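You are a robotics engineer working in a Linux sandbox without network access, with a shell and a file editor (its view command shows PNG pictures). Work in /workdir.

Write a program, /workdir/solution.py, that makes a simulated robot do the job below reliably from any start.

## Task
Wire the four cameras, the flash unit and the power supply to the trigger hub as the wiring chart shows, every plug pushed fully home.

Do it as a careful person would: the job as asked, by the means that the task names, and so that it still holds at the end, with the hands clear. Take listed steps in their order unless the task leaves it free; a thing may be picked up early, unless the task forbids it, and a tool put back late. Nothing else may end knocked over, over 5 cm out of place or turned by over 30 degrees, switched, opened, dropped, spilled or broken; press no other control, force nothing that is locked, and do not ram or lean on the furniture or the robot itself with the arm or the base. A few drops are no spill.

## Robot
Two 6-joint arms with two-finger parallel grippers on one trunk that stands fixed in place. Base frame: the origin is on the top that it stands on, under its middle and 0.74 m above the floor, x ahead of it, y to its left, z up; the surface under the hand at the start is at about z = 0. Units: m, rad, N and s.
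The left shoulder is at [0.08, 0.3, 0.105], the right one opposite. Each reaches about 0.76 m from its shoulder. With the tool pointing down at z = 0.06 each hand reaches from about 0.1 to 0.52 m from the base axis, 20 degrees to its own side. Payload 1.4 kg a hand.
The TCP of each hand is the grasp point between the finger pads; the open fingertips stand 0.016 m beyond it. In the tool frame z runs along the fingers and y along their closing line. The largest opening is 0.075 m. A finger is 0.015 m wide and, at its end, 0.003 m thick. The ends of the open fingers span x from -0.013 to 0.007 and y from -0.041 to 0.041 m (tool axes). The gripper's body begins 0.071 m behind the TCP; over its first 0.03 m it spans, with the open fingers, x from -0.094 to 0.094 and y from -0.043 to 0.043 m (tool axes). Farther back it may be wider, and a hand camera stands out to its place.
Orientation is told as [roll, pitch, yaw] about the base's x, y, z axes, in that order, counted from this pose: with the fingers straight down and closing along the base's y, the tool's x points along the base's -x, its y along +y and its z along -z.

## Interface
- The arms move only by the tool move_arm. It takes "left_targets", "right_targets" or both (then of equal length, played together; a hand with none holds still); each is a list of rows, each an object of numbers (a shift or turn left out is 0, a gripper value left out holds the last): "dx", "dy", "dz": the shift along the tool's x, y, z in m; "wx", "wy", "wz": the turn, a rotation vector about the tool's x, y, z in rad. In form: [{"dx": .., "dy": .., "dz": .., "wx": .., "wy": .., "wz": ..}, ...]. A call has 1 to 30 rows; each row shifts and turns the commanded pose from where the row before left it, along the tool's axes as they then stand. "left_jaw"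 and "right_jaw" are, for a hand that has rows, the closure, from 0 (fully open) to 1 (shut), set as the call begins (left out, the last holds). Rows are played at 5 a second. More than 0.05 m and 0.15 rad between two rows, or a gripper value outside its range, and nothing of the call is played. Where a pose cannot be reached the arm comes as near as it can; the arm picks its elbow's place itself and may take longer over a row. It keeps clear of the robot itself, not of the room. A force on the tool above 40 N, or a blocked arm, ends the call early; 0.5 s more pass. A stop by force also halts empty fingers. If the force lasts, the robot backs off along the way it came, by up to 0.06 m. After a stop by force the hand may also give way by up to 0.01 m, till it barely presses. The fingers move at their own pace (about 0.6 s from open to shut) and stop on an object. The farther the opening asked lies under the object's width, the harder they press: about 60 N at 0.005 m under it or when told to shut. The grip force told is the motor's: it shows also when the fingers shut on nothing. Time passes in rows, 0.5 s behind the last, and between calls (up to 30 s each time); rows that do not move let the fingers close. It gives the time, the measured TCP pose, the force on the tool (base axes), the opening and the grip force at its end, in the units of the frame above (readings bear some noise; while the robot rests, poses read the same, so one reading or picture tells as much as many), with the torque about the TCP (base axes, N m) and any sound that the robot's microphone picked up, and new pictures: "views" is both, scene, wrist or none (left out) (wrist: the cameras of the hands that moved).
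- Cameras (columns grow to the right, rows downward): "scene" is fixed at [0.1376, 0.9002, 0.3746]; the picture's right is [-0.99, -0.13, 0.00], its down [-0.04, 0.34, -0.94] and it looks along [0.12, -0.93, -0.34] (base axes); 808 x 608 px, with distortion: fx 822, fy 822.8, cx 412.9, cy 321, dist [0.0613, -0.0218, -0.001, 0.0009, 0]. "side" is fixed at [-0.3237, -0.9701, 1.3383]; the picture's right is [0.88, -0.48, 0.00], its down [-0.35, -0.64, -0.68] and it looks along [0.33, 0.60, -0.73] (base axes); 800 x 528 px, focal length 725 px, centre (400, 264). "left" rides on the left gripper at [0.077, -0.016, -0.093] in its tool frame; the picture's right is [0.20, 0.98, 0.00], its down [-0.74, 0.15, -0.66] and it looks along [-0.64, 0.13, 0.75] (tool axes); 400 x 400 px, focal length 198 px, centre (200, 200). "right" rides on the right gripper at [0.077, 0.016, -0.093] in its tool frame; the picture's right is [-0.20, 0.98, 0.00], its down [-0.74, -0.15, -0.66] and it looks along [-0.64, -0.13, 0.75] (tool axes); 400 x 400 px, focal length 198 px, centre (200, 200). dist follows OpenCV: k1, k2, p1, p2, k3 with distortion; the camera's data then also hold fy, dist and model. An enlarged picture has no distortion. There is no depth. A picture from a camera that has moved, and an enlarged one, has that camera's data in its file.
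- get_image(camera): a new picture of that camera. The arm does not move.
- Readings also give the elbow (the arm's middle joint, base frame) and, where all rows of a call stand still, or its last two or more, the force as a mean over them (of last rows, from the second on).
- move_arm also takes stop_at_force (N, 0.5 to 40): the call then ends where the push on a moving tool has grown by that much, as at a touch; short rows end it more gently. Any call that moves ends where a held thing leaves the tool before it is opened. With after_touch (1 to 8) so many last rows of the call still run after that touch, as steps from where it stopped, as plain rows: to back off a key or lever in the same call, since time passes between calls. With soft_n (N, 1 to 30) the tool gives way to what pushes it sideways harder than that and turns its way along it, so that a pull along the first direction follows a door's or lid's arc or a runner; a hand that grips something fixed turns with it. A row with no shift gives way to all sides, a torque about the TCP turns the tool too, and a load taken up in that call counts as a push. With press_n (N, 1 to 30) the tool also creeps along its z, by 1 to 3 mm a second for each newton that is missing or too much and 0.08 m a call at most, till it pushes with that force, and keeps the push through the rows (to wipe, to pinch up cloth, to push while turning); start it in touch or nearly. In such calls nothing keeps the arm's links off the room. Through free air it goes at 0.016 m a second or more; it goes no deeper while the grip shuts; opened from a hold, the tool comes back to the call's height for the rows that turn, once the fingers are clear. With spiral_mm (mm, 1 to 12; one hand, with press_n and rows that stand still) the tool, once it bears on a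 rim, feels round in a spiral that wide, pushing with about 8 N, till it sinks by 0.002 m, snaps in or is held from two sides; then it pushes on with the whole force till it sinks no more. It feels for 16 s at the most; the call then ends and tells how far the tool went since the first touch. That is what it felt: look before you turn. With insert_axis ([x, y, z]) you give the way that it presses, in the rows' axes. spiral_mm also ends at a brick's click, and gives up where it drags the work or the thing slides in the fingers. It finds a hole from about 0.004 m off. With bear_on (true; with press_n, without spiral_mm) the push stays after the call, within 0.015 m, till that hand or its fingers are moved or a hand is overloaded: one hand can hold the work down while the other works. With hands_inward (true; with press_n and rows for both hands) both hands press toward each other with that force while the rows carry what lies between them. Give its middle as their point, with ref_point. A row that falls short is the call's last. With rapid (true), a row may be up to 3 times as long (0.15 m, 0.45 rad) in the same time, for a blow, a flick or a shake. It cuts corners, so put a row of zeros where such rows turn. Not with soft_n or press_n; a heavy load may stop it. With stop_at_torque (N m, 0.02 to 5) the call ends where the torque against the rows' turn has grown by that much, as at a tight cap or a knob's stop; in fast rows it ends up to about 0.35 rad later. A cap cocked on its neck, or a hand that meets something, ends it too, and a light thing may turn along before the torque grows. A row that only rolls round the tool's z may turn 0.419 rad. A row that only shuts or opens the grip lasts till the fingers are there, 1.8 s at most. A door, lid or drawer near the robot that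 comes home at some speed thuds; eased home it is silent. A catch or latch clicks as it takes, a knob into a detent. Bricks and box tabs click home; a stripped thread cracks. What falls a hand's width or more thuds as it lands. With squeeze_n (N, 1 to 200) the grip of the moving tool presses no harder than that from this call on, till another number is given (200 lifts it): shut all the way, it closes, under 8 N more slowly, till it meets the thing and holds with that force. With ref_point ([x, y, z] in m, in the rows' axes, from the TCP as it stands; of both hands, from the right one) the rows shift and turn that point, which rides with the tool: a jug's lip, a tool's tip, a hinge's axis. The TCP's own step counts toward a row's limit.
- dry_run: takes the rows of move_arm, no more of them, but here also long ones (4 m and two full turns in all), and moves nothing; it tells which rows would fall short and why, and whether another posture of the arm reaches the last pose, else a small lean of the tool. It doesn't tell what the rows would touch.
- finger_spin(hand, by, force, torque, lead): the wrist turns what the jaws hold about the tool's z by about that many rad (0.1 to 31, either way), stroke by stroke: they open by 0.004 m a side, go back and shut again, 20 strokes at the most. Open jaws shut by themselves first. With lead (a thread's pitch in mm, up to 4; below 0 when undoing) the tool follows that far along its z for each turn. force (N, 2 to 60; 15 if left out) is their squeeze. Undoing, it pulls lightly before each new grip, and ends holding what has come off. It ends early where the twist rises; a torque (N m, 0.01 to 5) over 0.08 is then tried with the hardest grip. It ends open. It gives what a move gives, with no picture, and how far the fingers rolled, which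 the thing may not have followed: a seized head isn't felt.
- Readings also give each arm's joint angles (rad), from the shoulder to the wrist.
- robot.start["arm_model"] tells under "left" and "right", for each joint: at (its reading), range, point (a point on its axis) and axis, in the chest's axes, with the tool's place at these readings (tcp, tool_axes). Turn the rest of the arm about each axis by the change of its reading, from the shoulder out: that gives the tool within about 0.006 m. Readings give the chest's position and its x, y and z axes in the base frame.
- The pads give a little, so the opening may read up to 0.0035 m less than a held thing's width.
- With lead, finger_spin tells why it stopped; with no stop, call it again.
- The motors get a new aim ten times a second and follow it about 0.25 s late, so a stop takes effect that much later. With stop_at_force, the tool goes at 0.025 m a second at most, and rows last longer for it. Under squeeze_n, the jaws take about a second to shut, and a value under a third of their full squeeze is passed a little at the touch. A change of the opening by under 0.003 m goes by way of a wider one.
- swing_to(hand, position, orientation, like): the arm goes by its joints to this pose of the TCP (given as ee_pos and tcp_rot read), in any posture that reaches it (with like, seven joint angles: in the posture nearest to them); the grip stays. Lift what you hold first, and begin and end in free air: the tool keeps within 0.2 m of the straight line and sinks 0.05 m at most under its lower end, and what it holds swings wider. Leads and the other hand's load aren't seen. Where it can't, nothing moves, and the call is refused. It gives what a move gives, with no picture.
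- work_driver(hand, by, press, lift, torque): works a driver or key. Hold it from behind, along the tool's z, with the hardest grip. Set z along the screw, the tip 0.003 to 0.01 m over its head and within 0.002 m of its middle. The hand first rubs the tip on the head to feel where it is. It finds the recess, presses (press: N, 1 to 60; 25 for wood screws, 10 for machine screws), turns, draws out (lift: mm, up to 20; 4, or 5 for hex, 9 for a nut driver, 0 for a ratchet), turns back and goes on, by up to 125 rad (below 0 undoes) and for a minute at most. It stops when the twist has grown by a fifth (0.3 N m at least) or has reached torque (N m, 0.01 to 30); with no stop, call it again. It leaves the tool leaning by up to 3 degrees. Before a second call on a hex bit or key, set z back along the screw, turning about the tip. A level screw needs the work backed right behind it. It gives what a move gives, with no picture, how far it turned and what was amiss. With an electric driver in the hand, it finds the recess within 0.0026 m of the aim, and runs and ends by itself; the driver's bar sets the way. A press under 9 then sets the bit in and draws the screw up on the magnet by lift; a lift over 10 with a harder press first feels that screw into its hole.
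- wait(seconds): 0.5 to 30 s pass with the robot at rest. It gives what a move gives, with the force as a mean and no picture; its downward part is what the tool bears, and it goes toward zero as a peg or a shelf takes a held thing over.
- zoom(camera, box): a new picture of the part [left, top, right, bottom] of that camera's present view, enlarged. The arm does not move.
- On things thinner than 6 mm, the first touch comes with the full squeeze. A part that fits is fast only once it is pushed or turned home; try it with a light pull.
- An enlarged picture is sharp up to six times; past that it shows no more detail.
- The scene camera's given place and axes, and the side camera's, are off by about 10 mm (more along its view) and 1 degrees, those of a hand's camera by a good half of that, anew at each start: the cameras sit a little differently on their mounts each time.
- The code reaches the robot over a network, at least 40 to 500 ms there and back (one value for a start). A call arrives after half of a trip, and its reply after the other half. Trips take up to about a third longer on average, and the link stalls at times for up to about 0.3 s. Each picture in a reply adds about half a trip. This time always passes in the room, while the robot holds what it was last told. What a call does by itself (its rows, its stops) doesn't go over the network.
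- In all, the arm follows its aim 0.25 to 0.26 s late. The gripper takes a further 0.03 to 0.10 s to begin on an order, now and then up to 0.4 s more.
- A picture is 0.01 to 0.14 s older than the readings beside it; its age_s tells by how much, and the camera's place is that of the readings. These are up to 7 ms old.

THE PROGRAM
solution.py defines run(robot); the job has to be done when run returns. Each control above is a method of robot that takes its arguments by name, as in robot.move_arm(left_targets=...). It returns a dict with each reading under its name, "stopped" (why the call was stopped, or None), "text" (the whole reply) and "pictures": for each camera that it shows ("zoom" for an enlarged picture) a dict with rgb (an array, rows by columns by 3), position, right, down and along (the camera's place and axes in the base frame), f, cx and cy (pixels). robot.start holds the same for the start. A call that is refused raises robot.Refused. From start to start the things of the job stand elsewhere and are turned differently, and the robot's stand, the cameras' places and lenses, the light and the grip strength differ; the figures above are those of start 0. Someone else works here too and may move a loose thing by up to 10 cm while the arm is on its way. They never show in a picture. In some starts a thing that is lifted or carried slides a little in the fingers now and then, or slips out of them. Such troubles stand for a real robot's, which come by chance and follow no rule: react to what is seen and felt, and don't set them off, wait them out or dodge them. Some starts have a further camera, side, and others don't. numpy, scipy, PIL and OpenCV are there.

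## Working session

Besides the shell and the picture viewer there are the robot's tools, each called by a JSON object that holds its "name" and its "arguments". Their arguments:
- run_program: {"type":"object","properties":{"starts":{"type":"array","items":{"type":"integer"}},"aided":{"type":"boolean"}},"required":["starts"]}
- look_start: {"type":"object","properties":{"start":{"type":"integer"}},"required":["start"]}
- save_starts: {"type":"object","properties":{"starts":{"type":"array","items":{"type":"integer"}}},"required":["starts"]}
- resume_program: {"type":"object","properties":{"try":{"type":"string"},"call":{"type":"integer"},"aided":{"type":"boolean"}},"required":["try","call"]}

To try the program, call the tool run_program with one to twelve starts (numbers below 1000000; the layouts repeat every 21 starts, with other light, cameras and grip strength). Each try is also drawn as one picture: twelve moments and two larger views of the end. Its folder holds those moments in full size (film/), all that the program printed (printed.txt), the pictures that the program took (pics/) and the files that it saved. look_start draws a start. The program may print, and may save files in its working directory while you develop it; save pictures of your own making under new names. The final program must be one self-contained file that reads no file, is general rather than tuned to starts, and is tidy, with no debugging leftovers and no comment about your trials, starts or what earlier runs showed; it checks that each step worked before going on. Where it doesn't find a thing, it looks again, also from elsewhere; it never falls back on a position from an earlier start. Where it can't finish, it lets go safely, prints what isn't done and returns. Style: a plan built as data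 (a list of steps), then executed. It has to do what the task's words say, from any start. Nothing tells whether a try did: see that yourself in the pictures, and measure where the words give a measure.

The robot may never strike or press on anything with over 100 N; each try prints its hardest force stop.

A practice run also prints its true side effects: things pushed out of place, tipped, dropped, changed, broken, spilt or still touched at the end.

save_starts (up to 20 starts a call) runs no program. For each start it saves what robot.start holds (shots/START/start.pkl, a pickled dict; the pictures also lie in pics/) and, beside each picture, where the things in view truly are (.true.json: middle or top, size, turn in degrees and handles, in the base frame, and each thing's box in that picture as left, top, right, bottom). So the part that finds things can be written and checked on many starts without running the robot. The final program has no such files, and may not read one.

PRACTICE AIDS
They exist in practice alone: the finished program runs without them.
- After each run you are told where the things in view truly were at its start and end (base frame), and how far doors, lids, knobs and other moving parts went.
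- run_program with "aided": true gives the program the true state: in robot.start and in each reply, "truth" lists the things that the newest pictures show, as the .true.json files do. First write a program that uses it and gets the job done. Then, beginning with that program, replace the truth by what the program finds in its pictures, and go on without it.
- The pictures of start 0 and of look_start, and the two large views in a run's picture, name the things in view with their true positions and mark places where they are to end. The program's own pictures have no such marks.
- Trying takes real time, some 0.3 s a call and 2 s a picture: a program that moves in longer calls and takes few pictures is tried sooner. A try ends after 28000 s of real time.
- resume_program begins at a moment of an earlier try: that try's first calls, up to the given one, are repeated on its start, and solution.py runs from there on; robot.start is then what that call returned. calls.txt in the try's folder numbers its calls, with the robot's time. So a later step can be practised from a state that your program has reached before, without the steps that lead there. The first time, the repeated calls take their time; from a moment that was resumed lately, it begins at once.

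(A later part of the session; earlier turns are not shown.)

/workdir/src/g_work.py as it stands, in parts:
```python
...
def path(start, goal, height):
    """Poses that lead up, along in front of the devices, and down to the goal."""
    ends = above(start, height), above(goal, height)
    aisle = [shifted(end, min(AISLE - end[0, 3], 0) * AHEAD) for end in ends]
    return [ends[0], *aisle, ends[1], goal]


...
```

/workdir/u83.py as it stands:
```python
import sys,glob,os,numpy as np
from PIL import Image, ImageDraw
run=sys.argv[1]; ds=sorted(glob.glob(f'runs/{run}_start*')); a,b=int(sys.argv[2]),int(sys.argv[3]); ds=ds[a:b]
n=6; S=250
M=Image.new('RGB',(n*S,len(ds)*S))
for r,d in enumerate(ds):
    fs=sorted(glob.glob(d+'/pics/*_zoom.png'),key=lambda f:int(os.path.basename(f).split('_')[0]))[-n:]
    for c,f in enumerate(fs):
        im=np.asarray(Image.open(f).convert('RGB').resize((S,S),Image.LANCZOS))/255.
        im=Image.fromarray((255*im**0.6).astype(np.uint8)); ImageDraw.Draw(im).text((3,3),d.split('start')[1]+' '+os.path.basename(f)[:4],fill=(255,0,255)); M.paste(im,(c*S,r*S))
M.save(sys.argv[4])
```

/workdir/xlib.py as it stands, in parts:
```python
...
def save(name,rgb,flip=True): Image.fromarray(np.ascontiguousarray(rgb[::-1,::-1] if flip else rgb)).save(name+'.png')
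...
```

```bash
cd /workdir && cat > u95.py <<'E'
import sys,glob,os,numpy as np
from PIL import Image, ImageDraw
d='runs/'+sys.argv[1]; a,b=int(sys.argv[2]),int(sys.argv[3])
fs=sorted(glob.glob(d+'/pics/*_zoom.png'),key=lambda f:int(os.path.basename(f).split('_')[0]))
fs=fs[a:b] if b else fs[a:]
n=6;S=250
M=Image.new('RGB',(n*S,-(-len(fs)//n)*S))
for k,f in enumerate(fs):
    im=np.asarray(Image.open(f).convert('RGB').resize((S,S),Image.LANCZOS))/255.
    im=Image.fromarray((255*im**0.6).astype(np.uint8)); ImageDraw.Draw(im).text((3,3),os.path.basename(f)[:4],fill=(255,0,255)); M.paste(im,(k%n*S,k//n*S))
M.save(sys.argv[4])
E
python u95.py 056_start904242 -24 0 v/a.png; python u95.py 056_start904242 -60 -24 v/b.png; ls runs/056_start904242 runs/056_start904242/film
```

```text
runs/056_start904242:
calls.txt
film
film.png
pics
printed.txt
solution.py

runs/056_start904242/film:
00_0s.png
01_55s.png
02_97s.png
03_166s.png
04_262s.png
05_369s.png
06_576s.png
07_755s.png
08_932s.png
09_1152s.png
10_1352s.png
11_1650s.png
```

View /workdir/v/a.png

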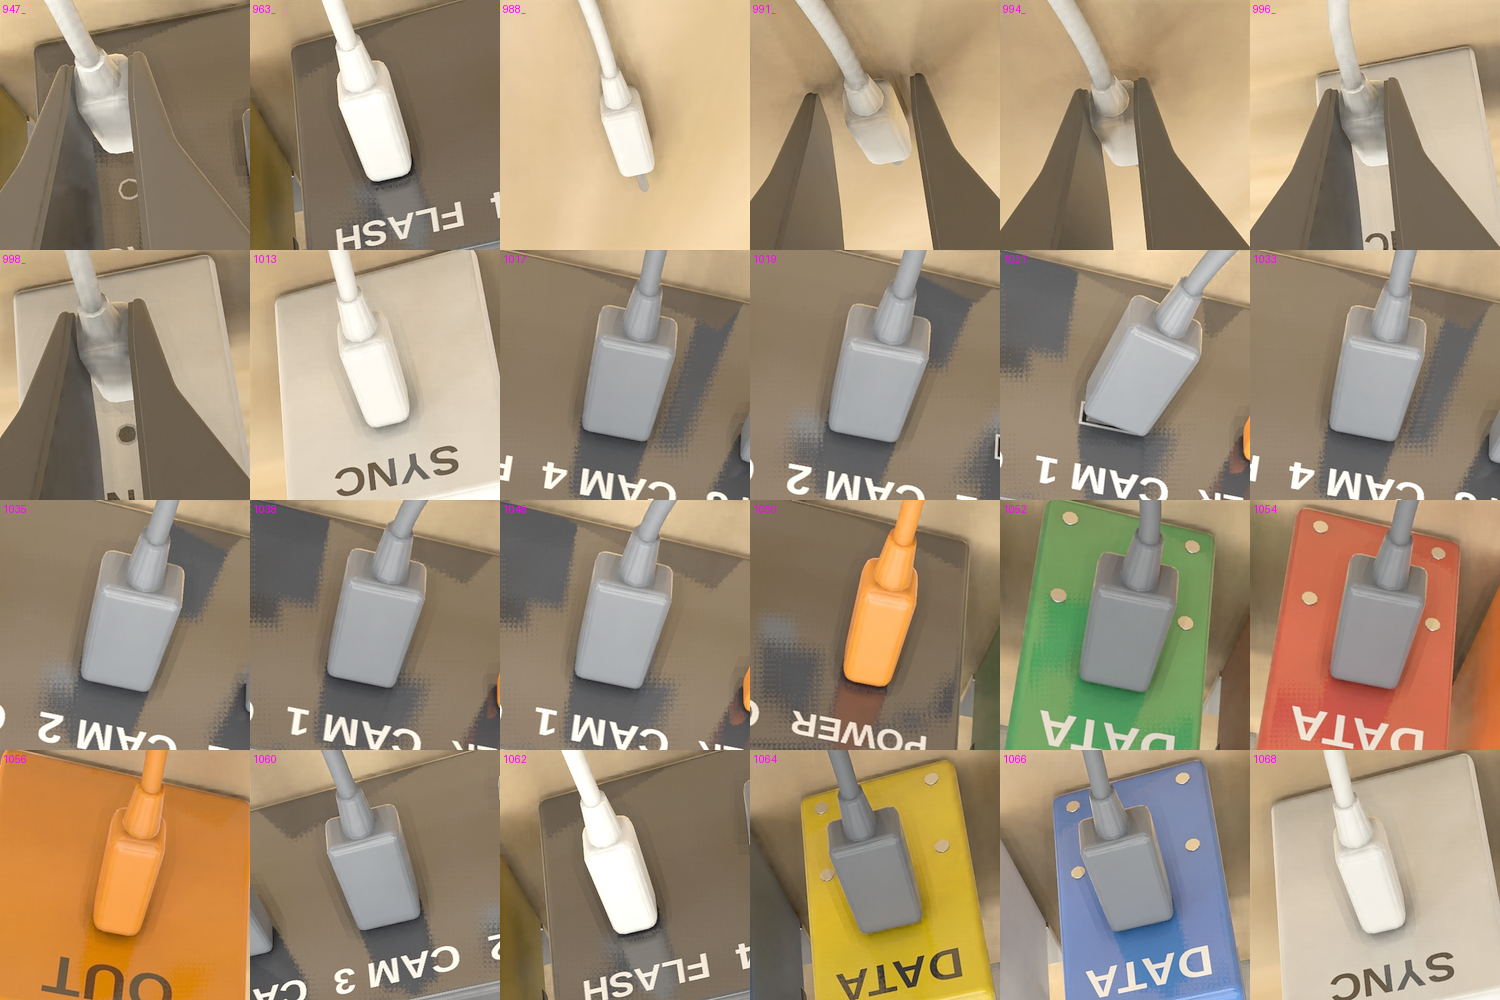

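View /workdir/v/b.png

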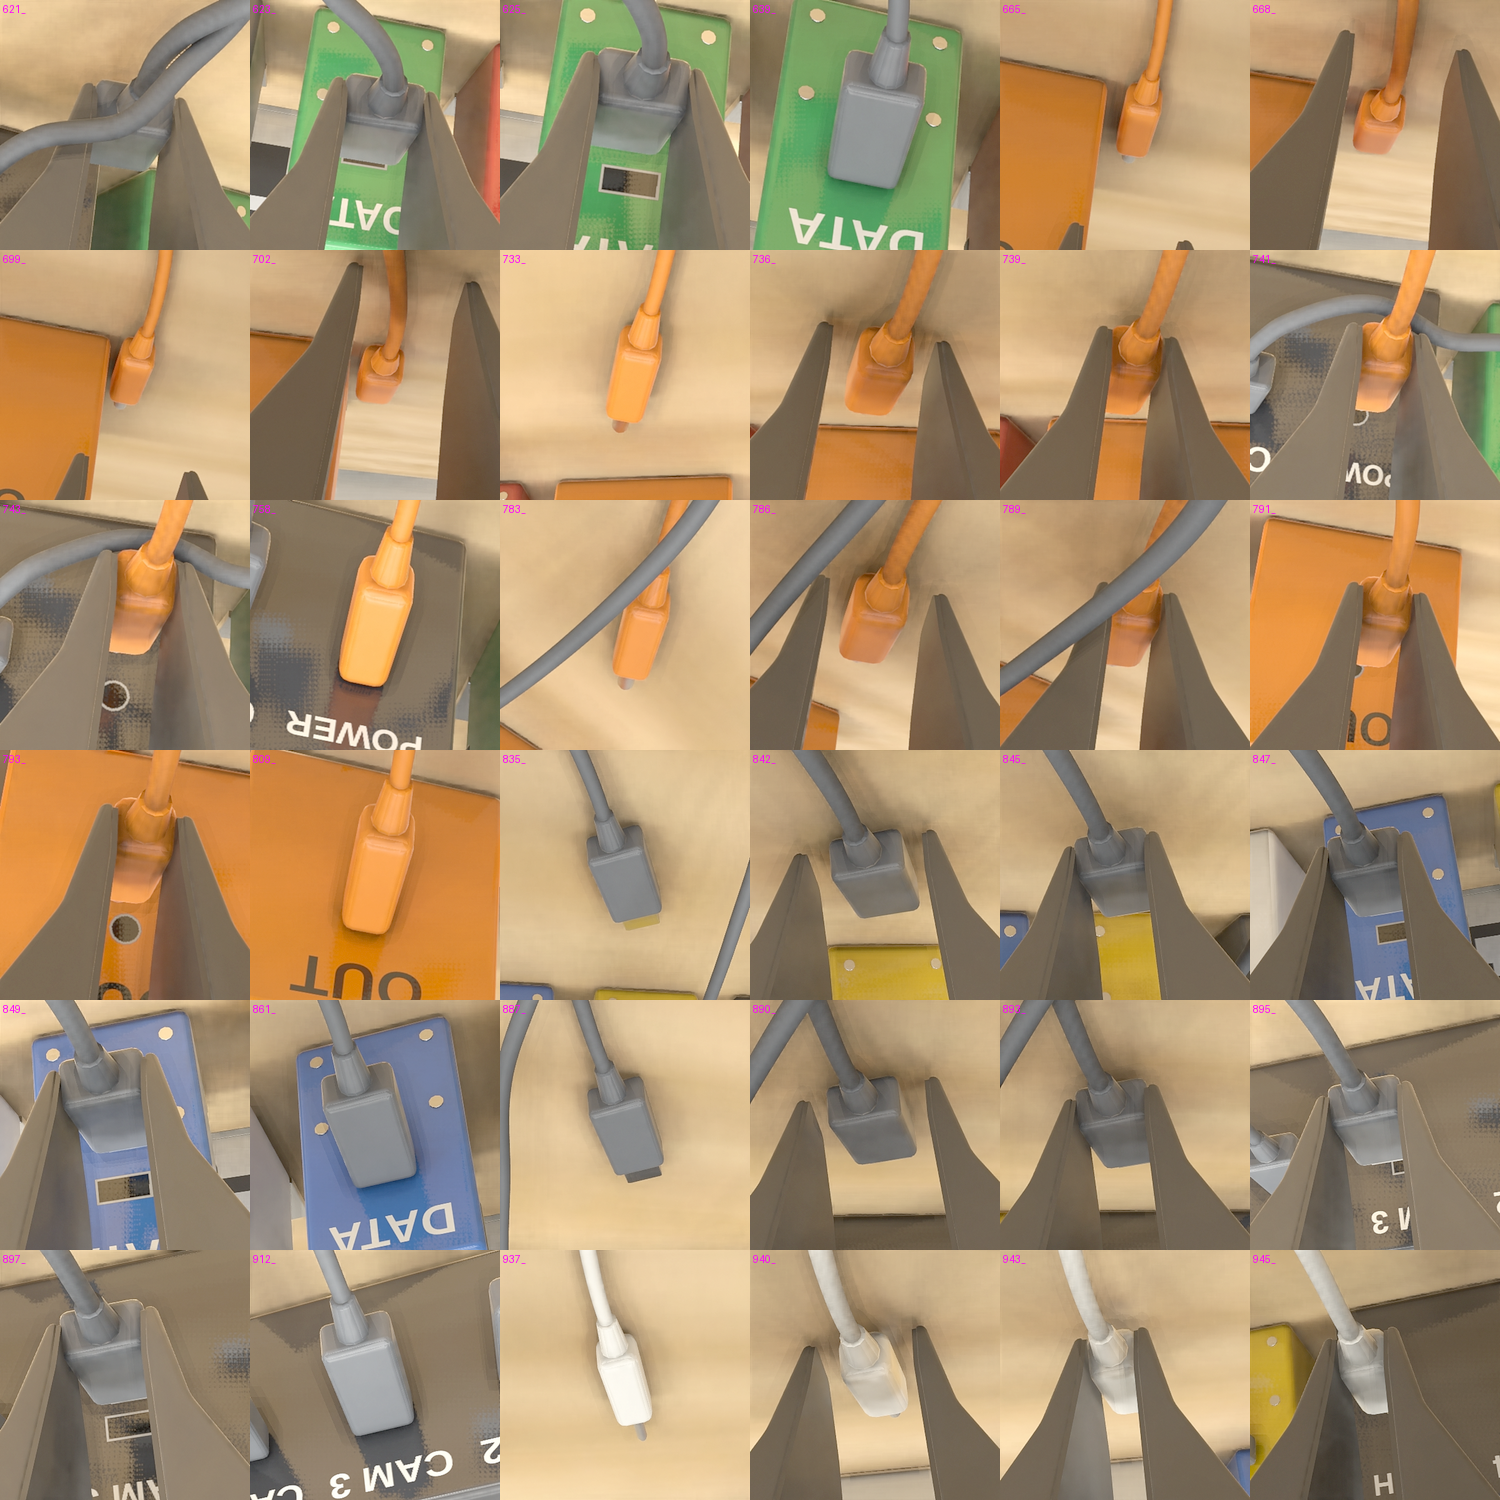

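```bash
cd /workdir && sed -e 's/n=6; S=250/n=14; S=128/' u83.py > u96.py && python u96.py 053 0 12 v/a.png && python u96.py 054 0 12 v/b.png && python u96.py 055 0 12 v/c.png && python u96.py 056 0 12 v/d.png; cmp solution.py old/final_051.py && cmp solution.py runs/056_start904242/solution.py && echo same; for d in runs/05[3-6]_start*; do grep -vc "^All six\|^$" $d/printed.txt; done | grep -vc '^0$'; cat runs/05[3-6]_start*/printed.txt | sed 's/.*: //' | sort | uniq -c; grep -n -i "start [0-9]\|trial\|earlier run\|debug" solution.py; python -m pyflakes solution.py 2>&1 | head
```

```text
same
18
     48 All six leads are plugged in.
      2 a cable lies across the plug
      2 a pose is out of the right arm's reach
      8 something is in the fingers' way
      5 the fingers did not get hold of the plug alone
      2 the fingers do not hold the plug by its sides
      1 the lead is caught
      2 the plug cannot be reached in this way
      1 the plug did not go home again
      9 the plug lies otherwise than it seemed
      2 the plug sits too deep in the fingers
python3.13: No module named pyflakes
```

View /workdir/v/a.png

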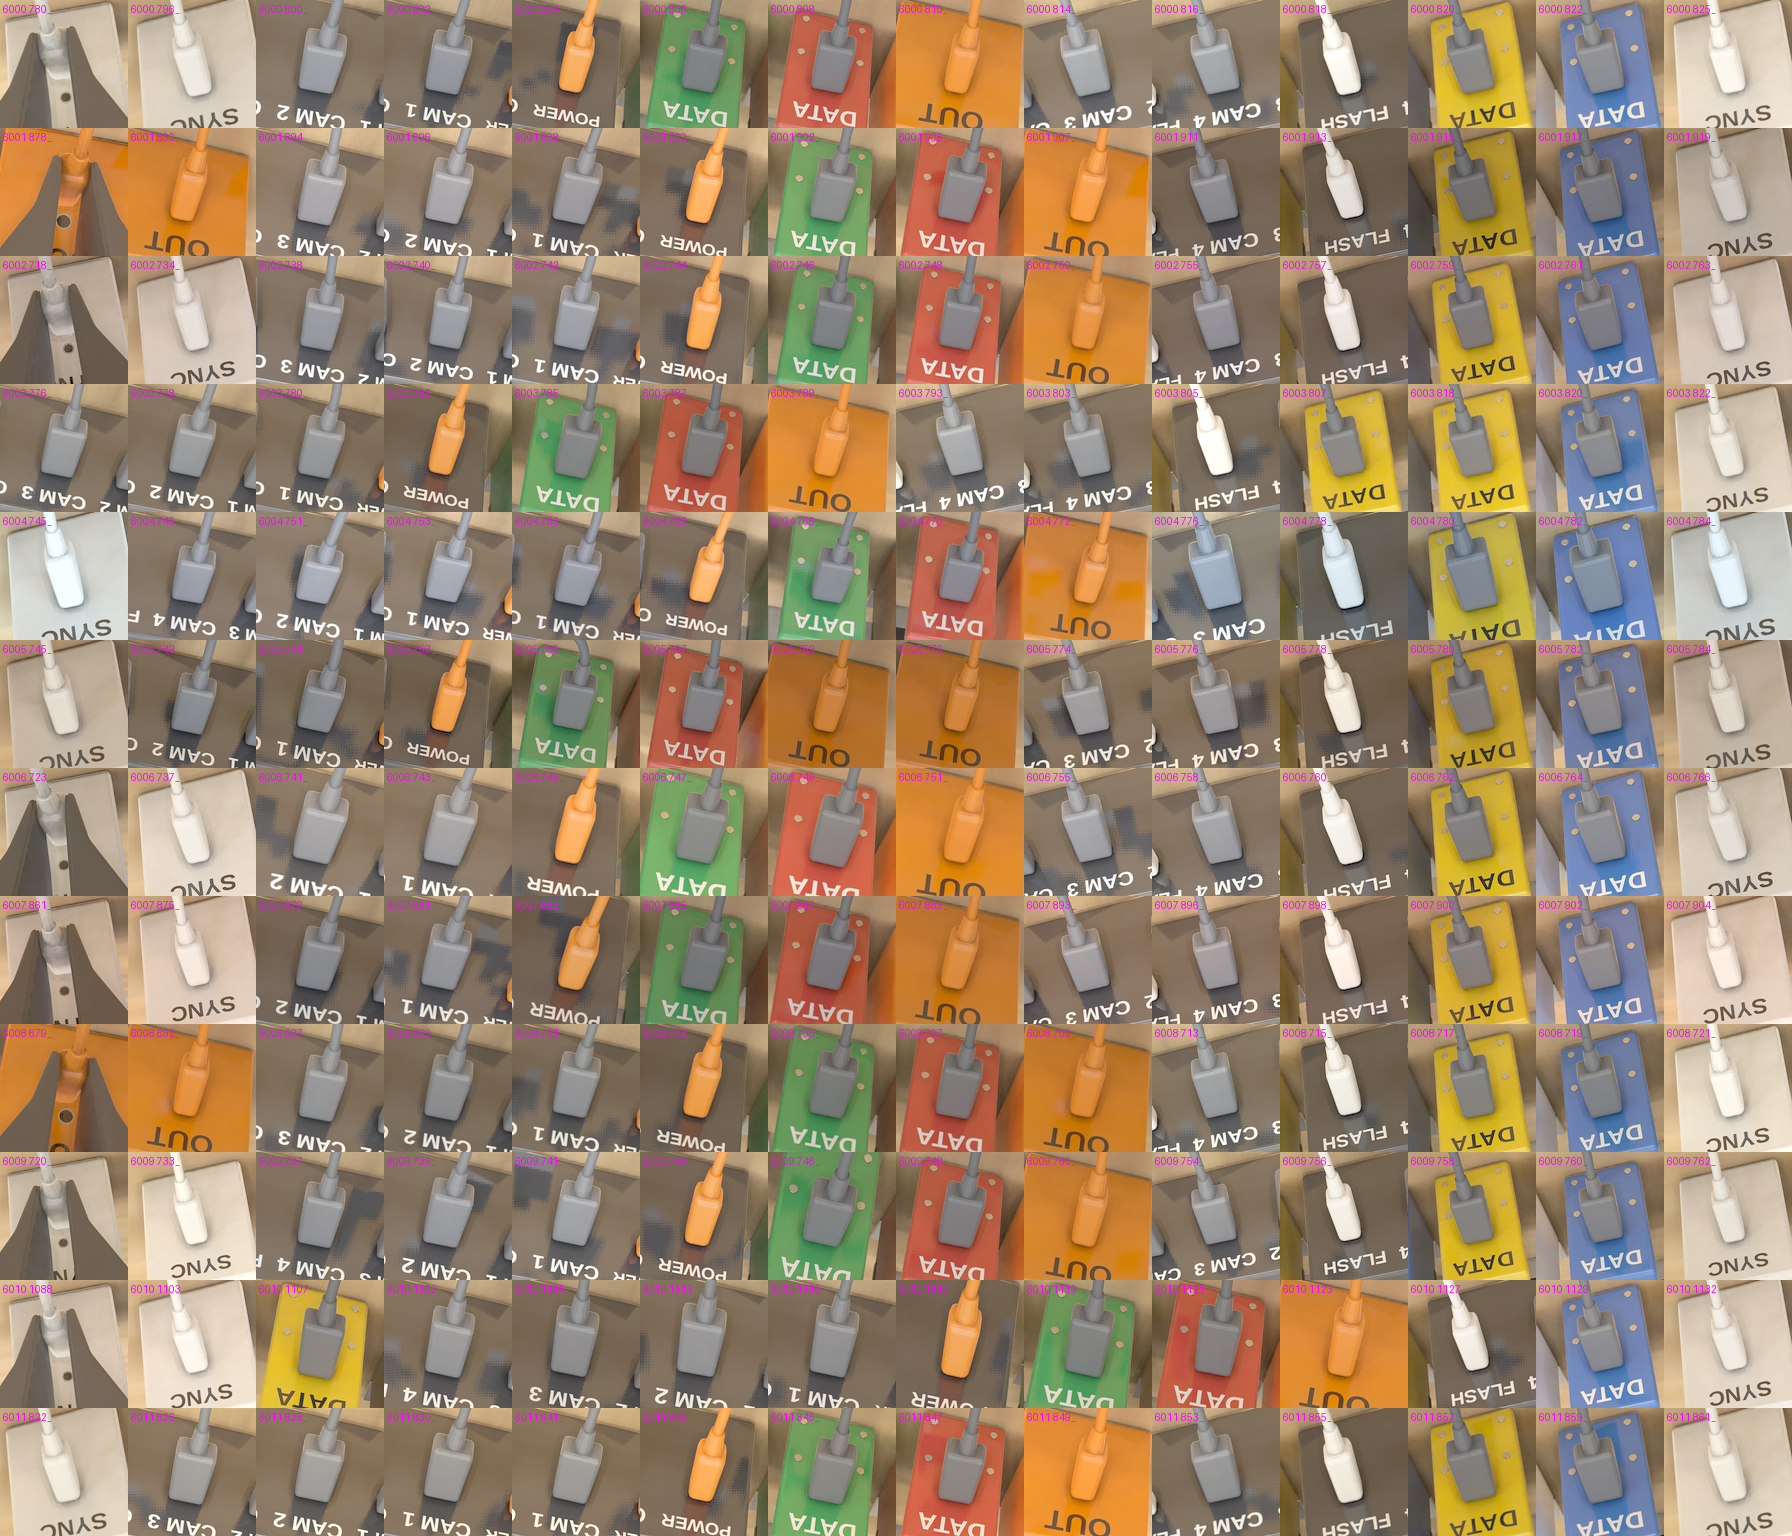

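View /workdir/v/b.png

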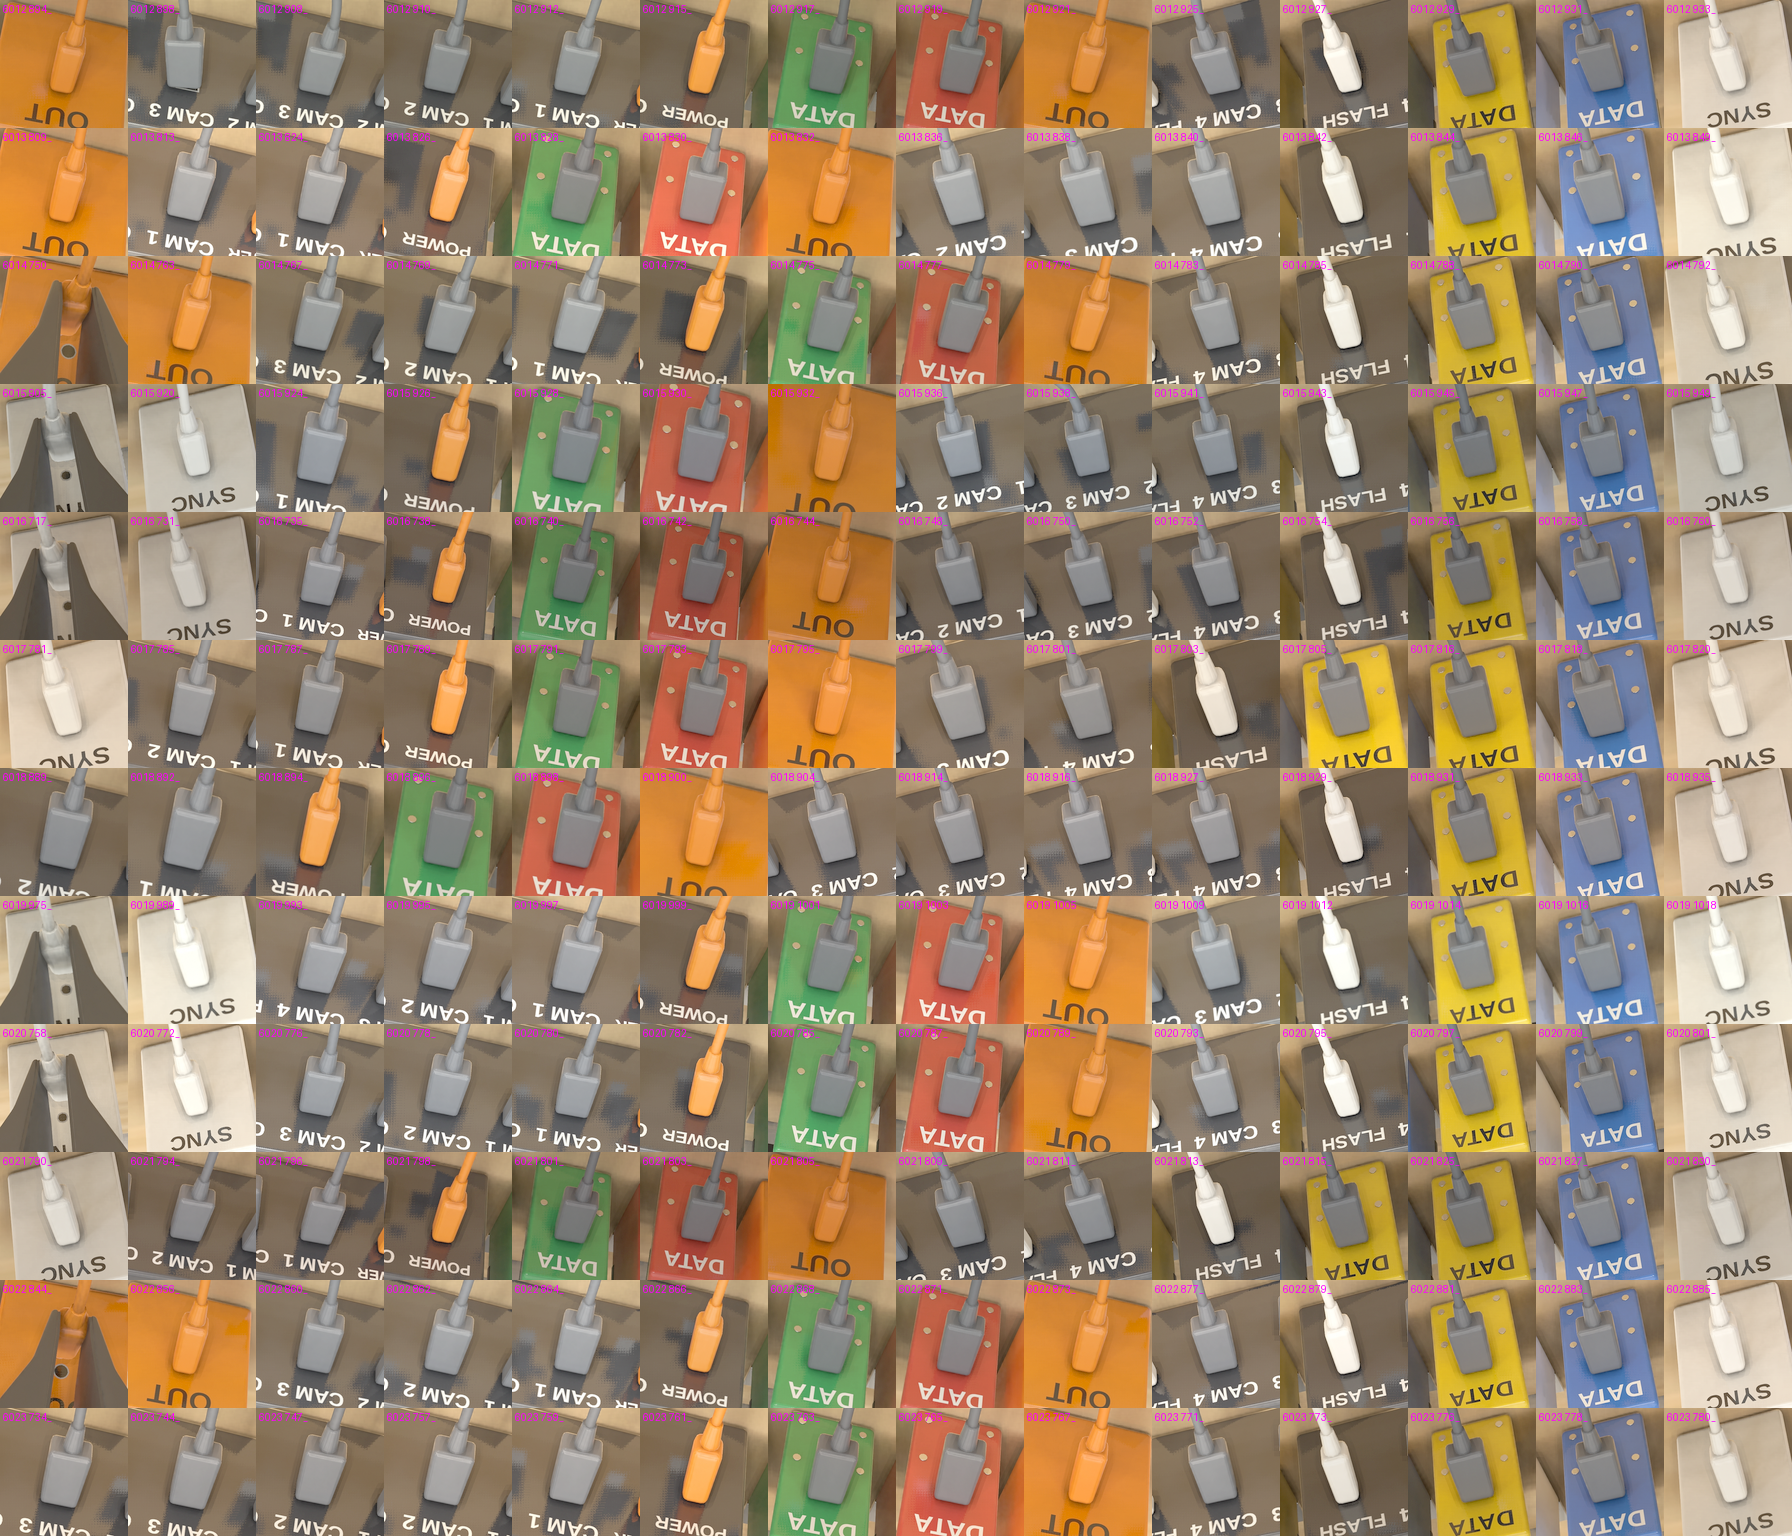

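View /workdir/v/c.png

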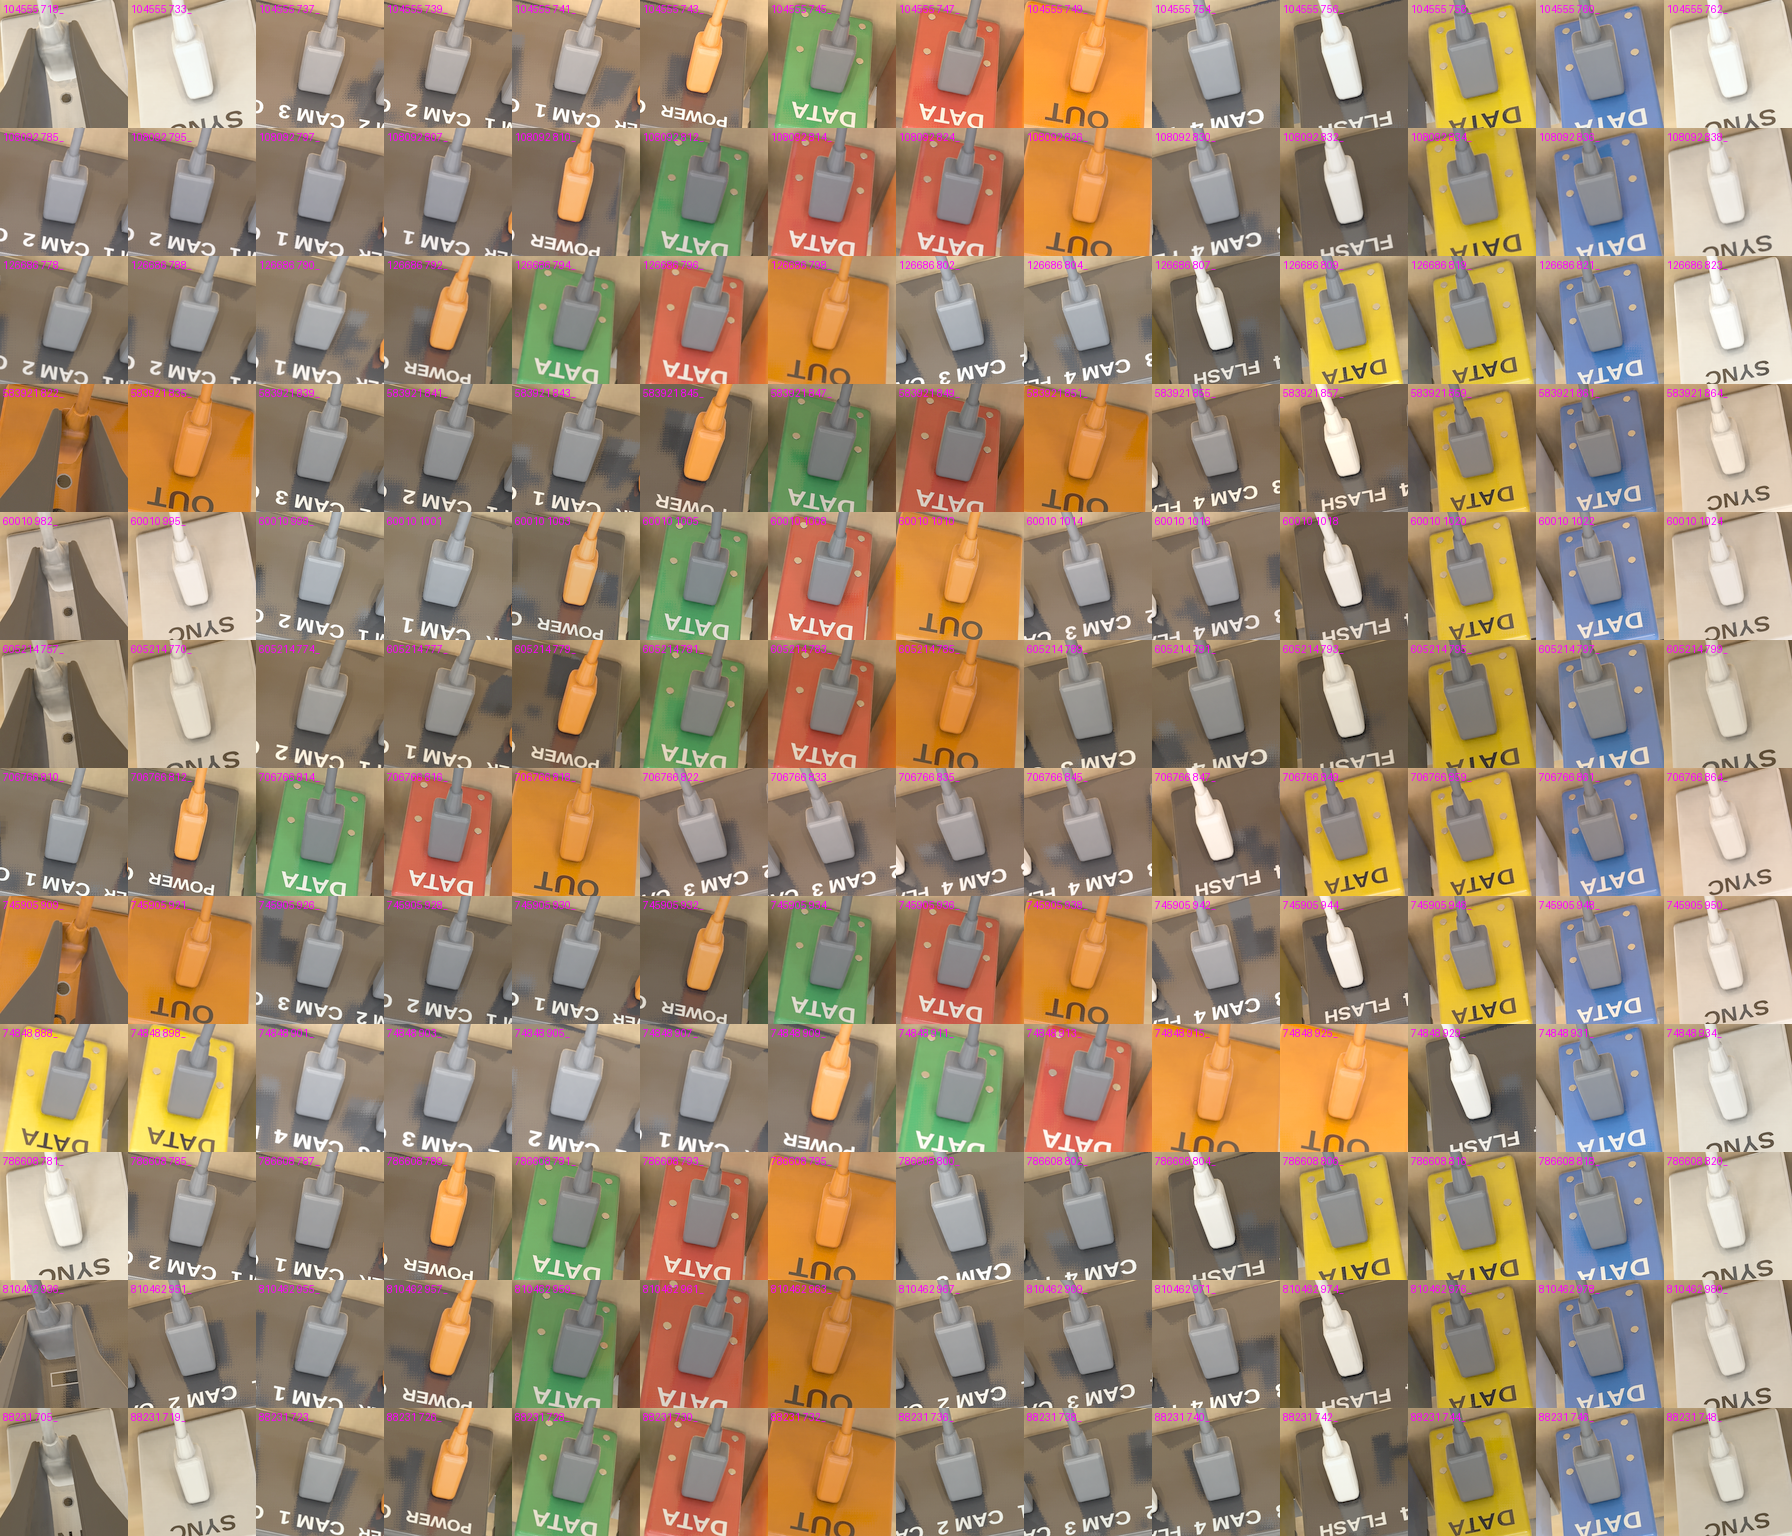

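View /workdir/v/d.png

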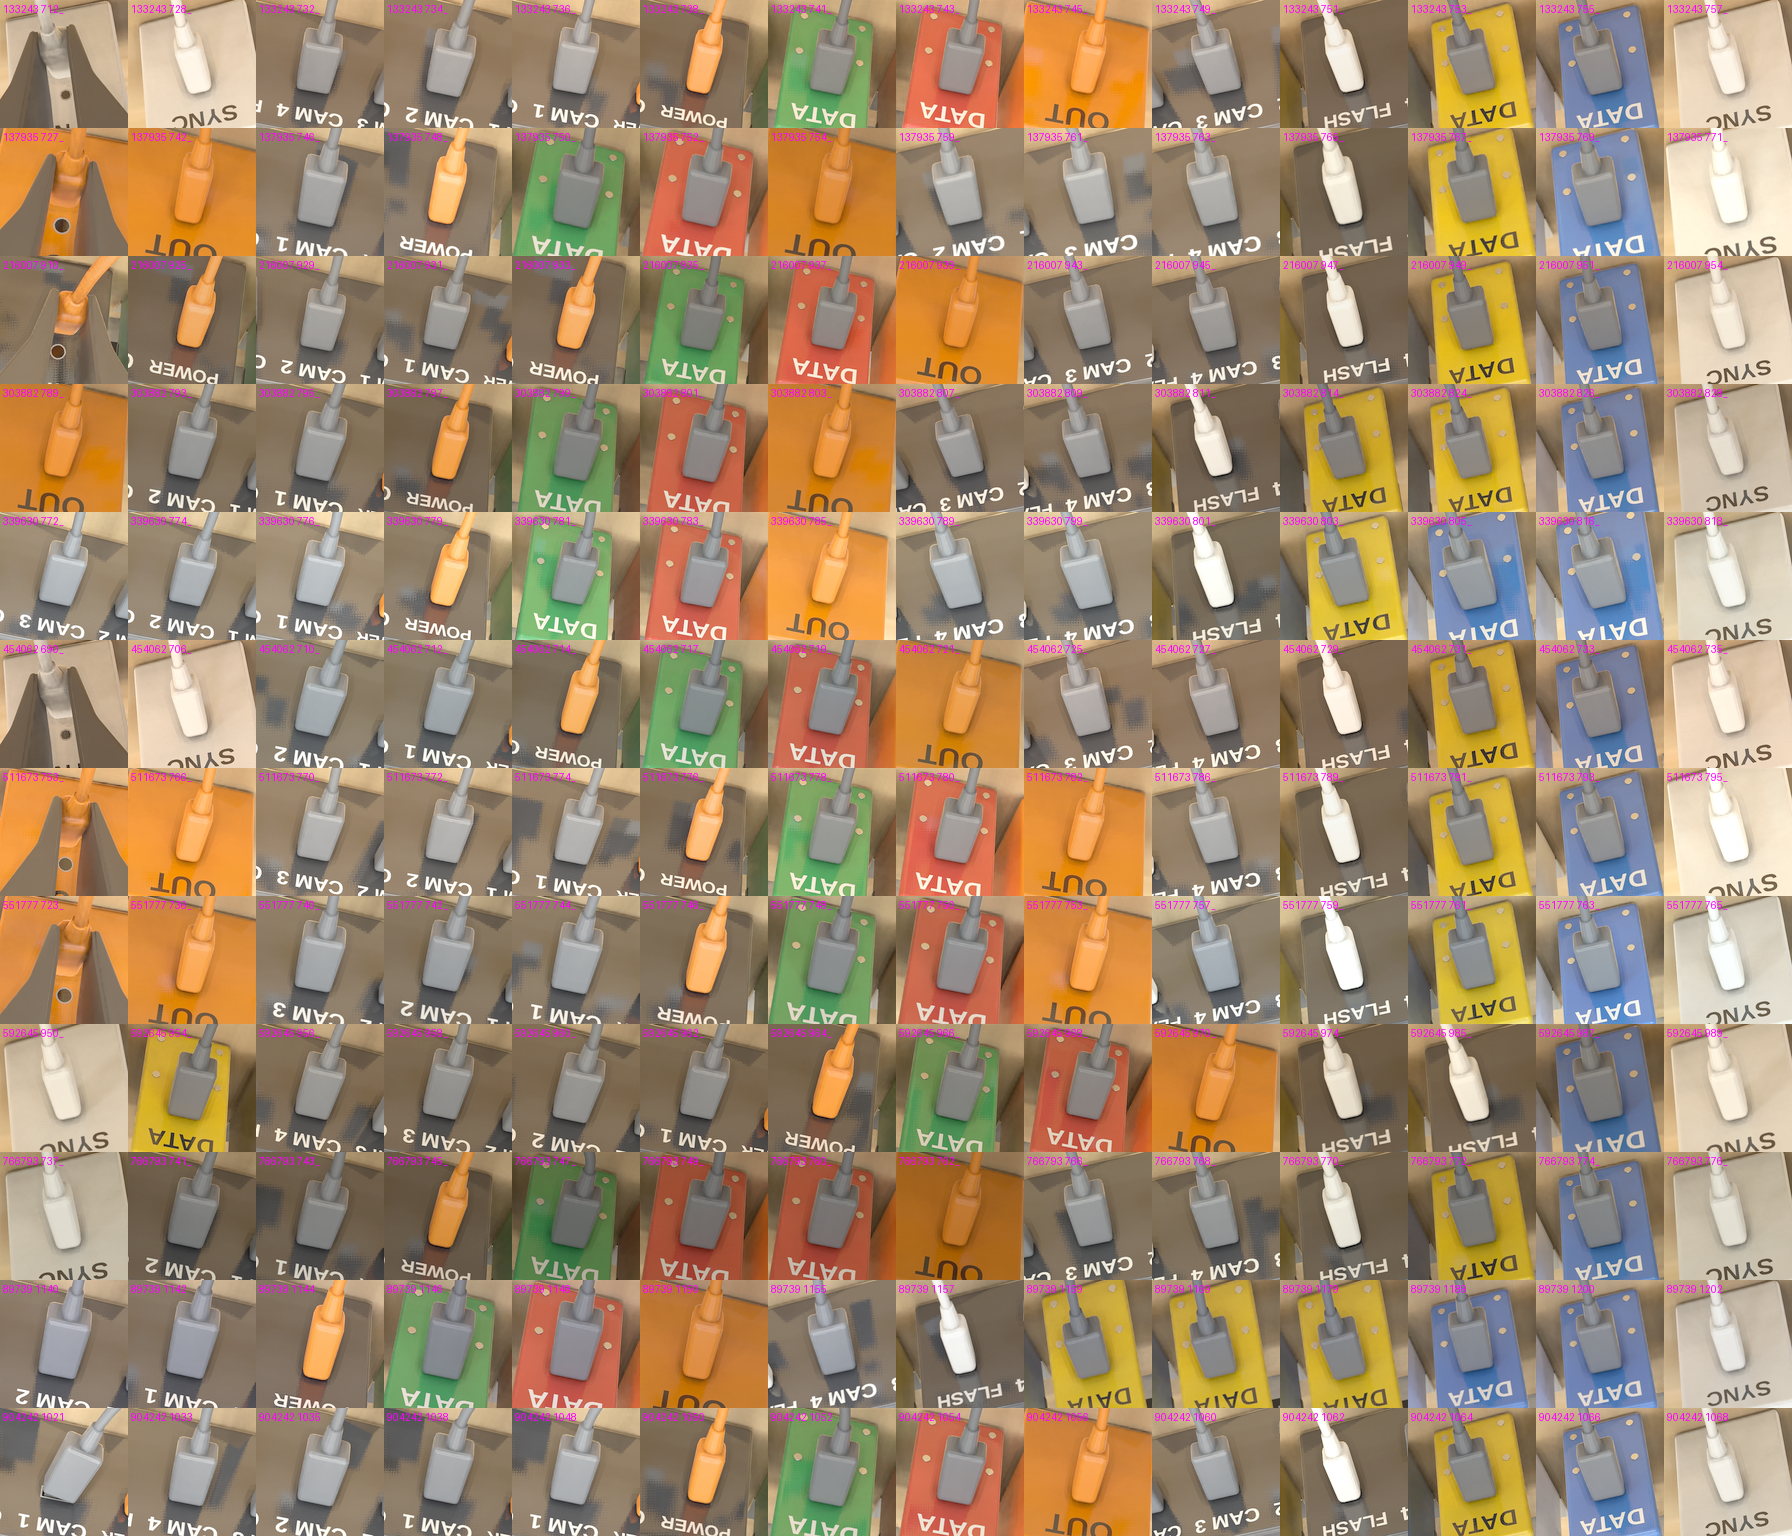

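```bash
cd /workdir && python u95.py 056_start89739 -18 -12 v/a.png
```

```text
(no output)
```

View /workdir/v/a.png

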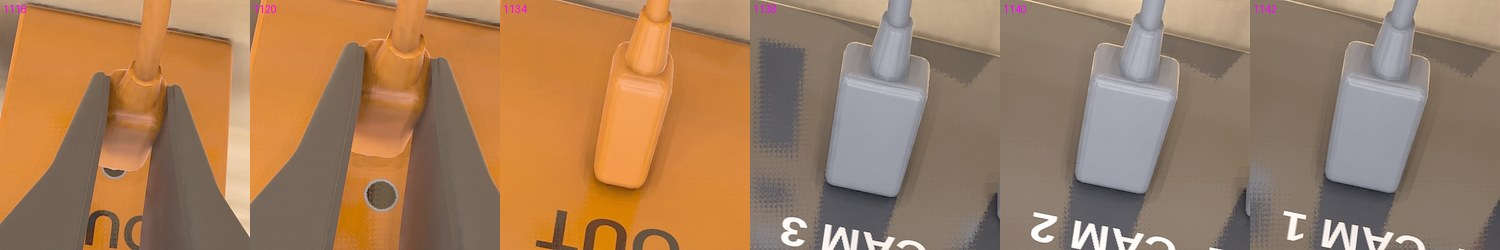

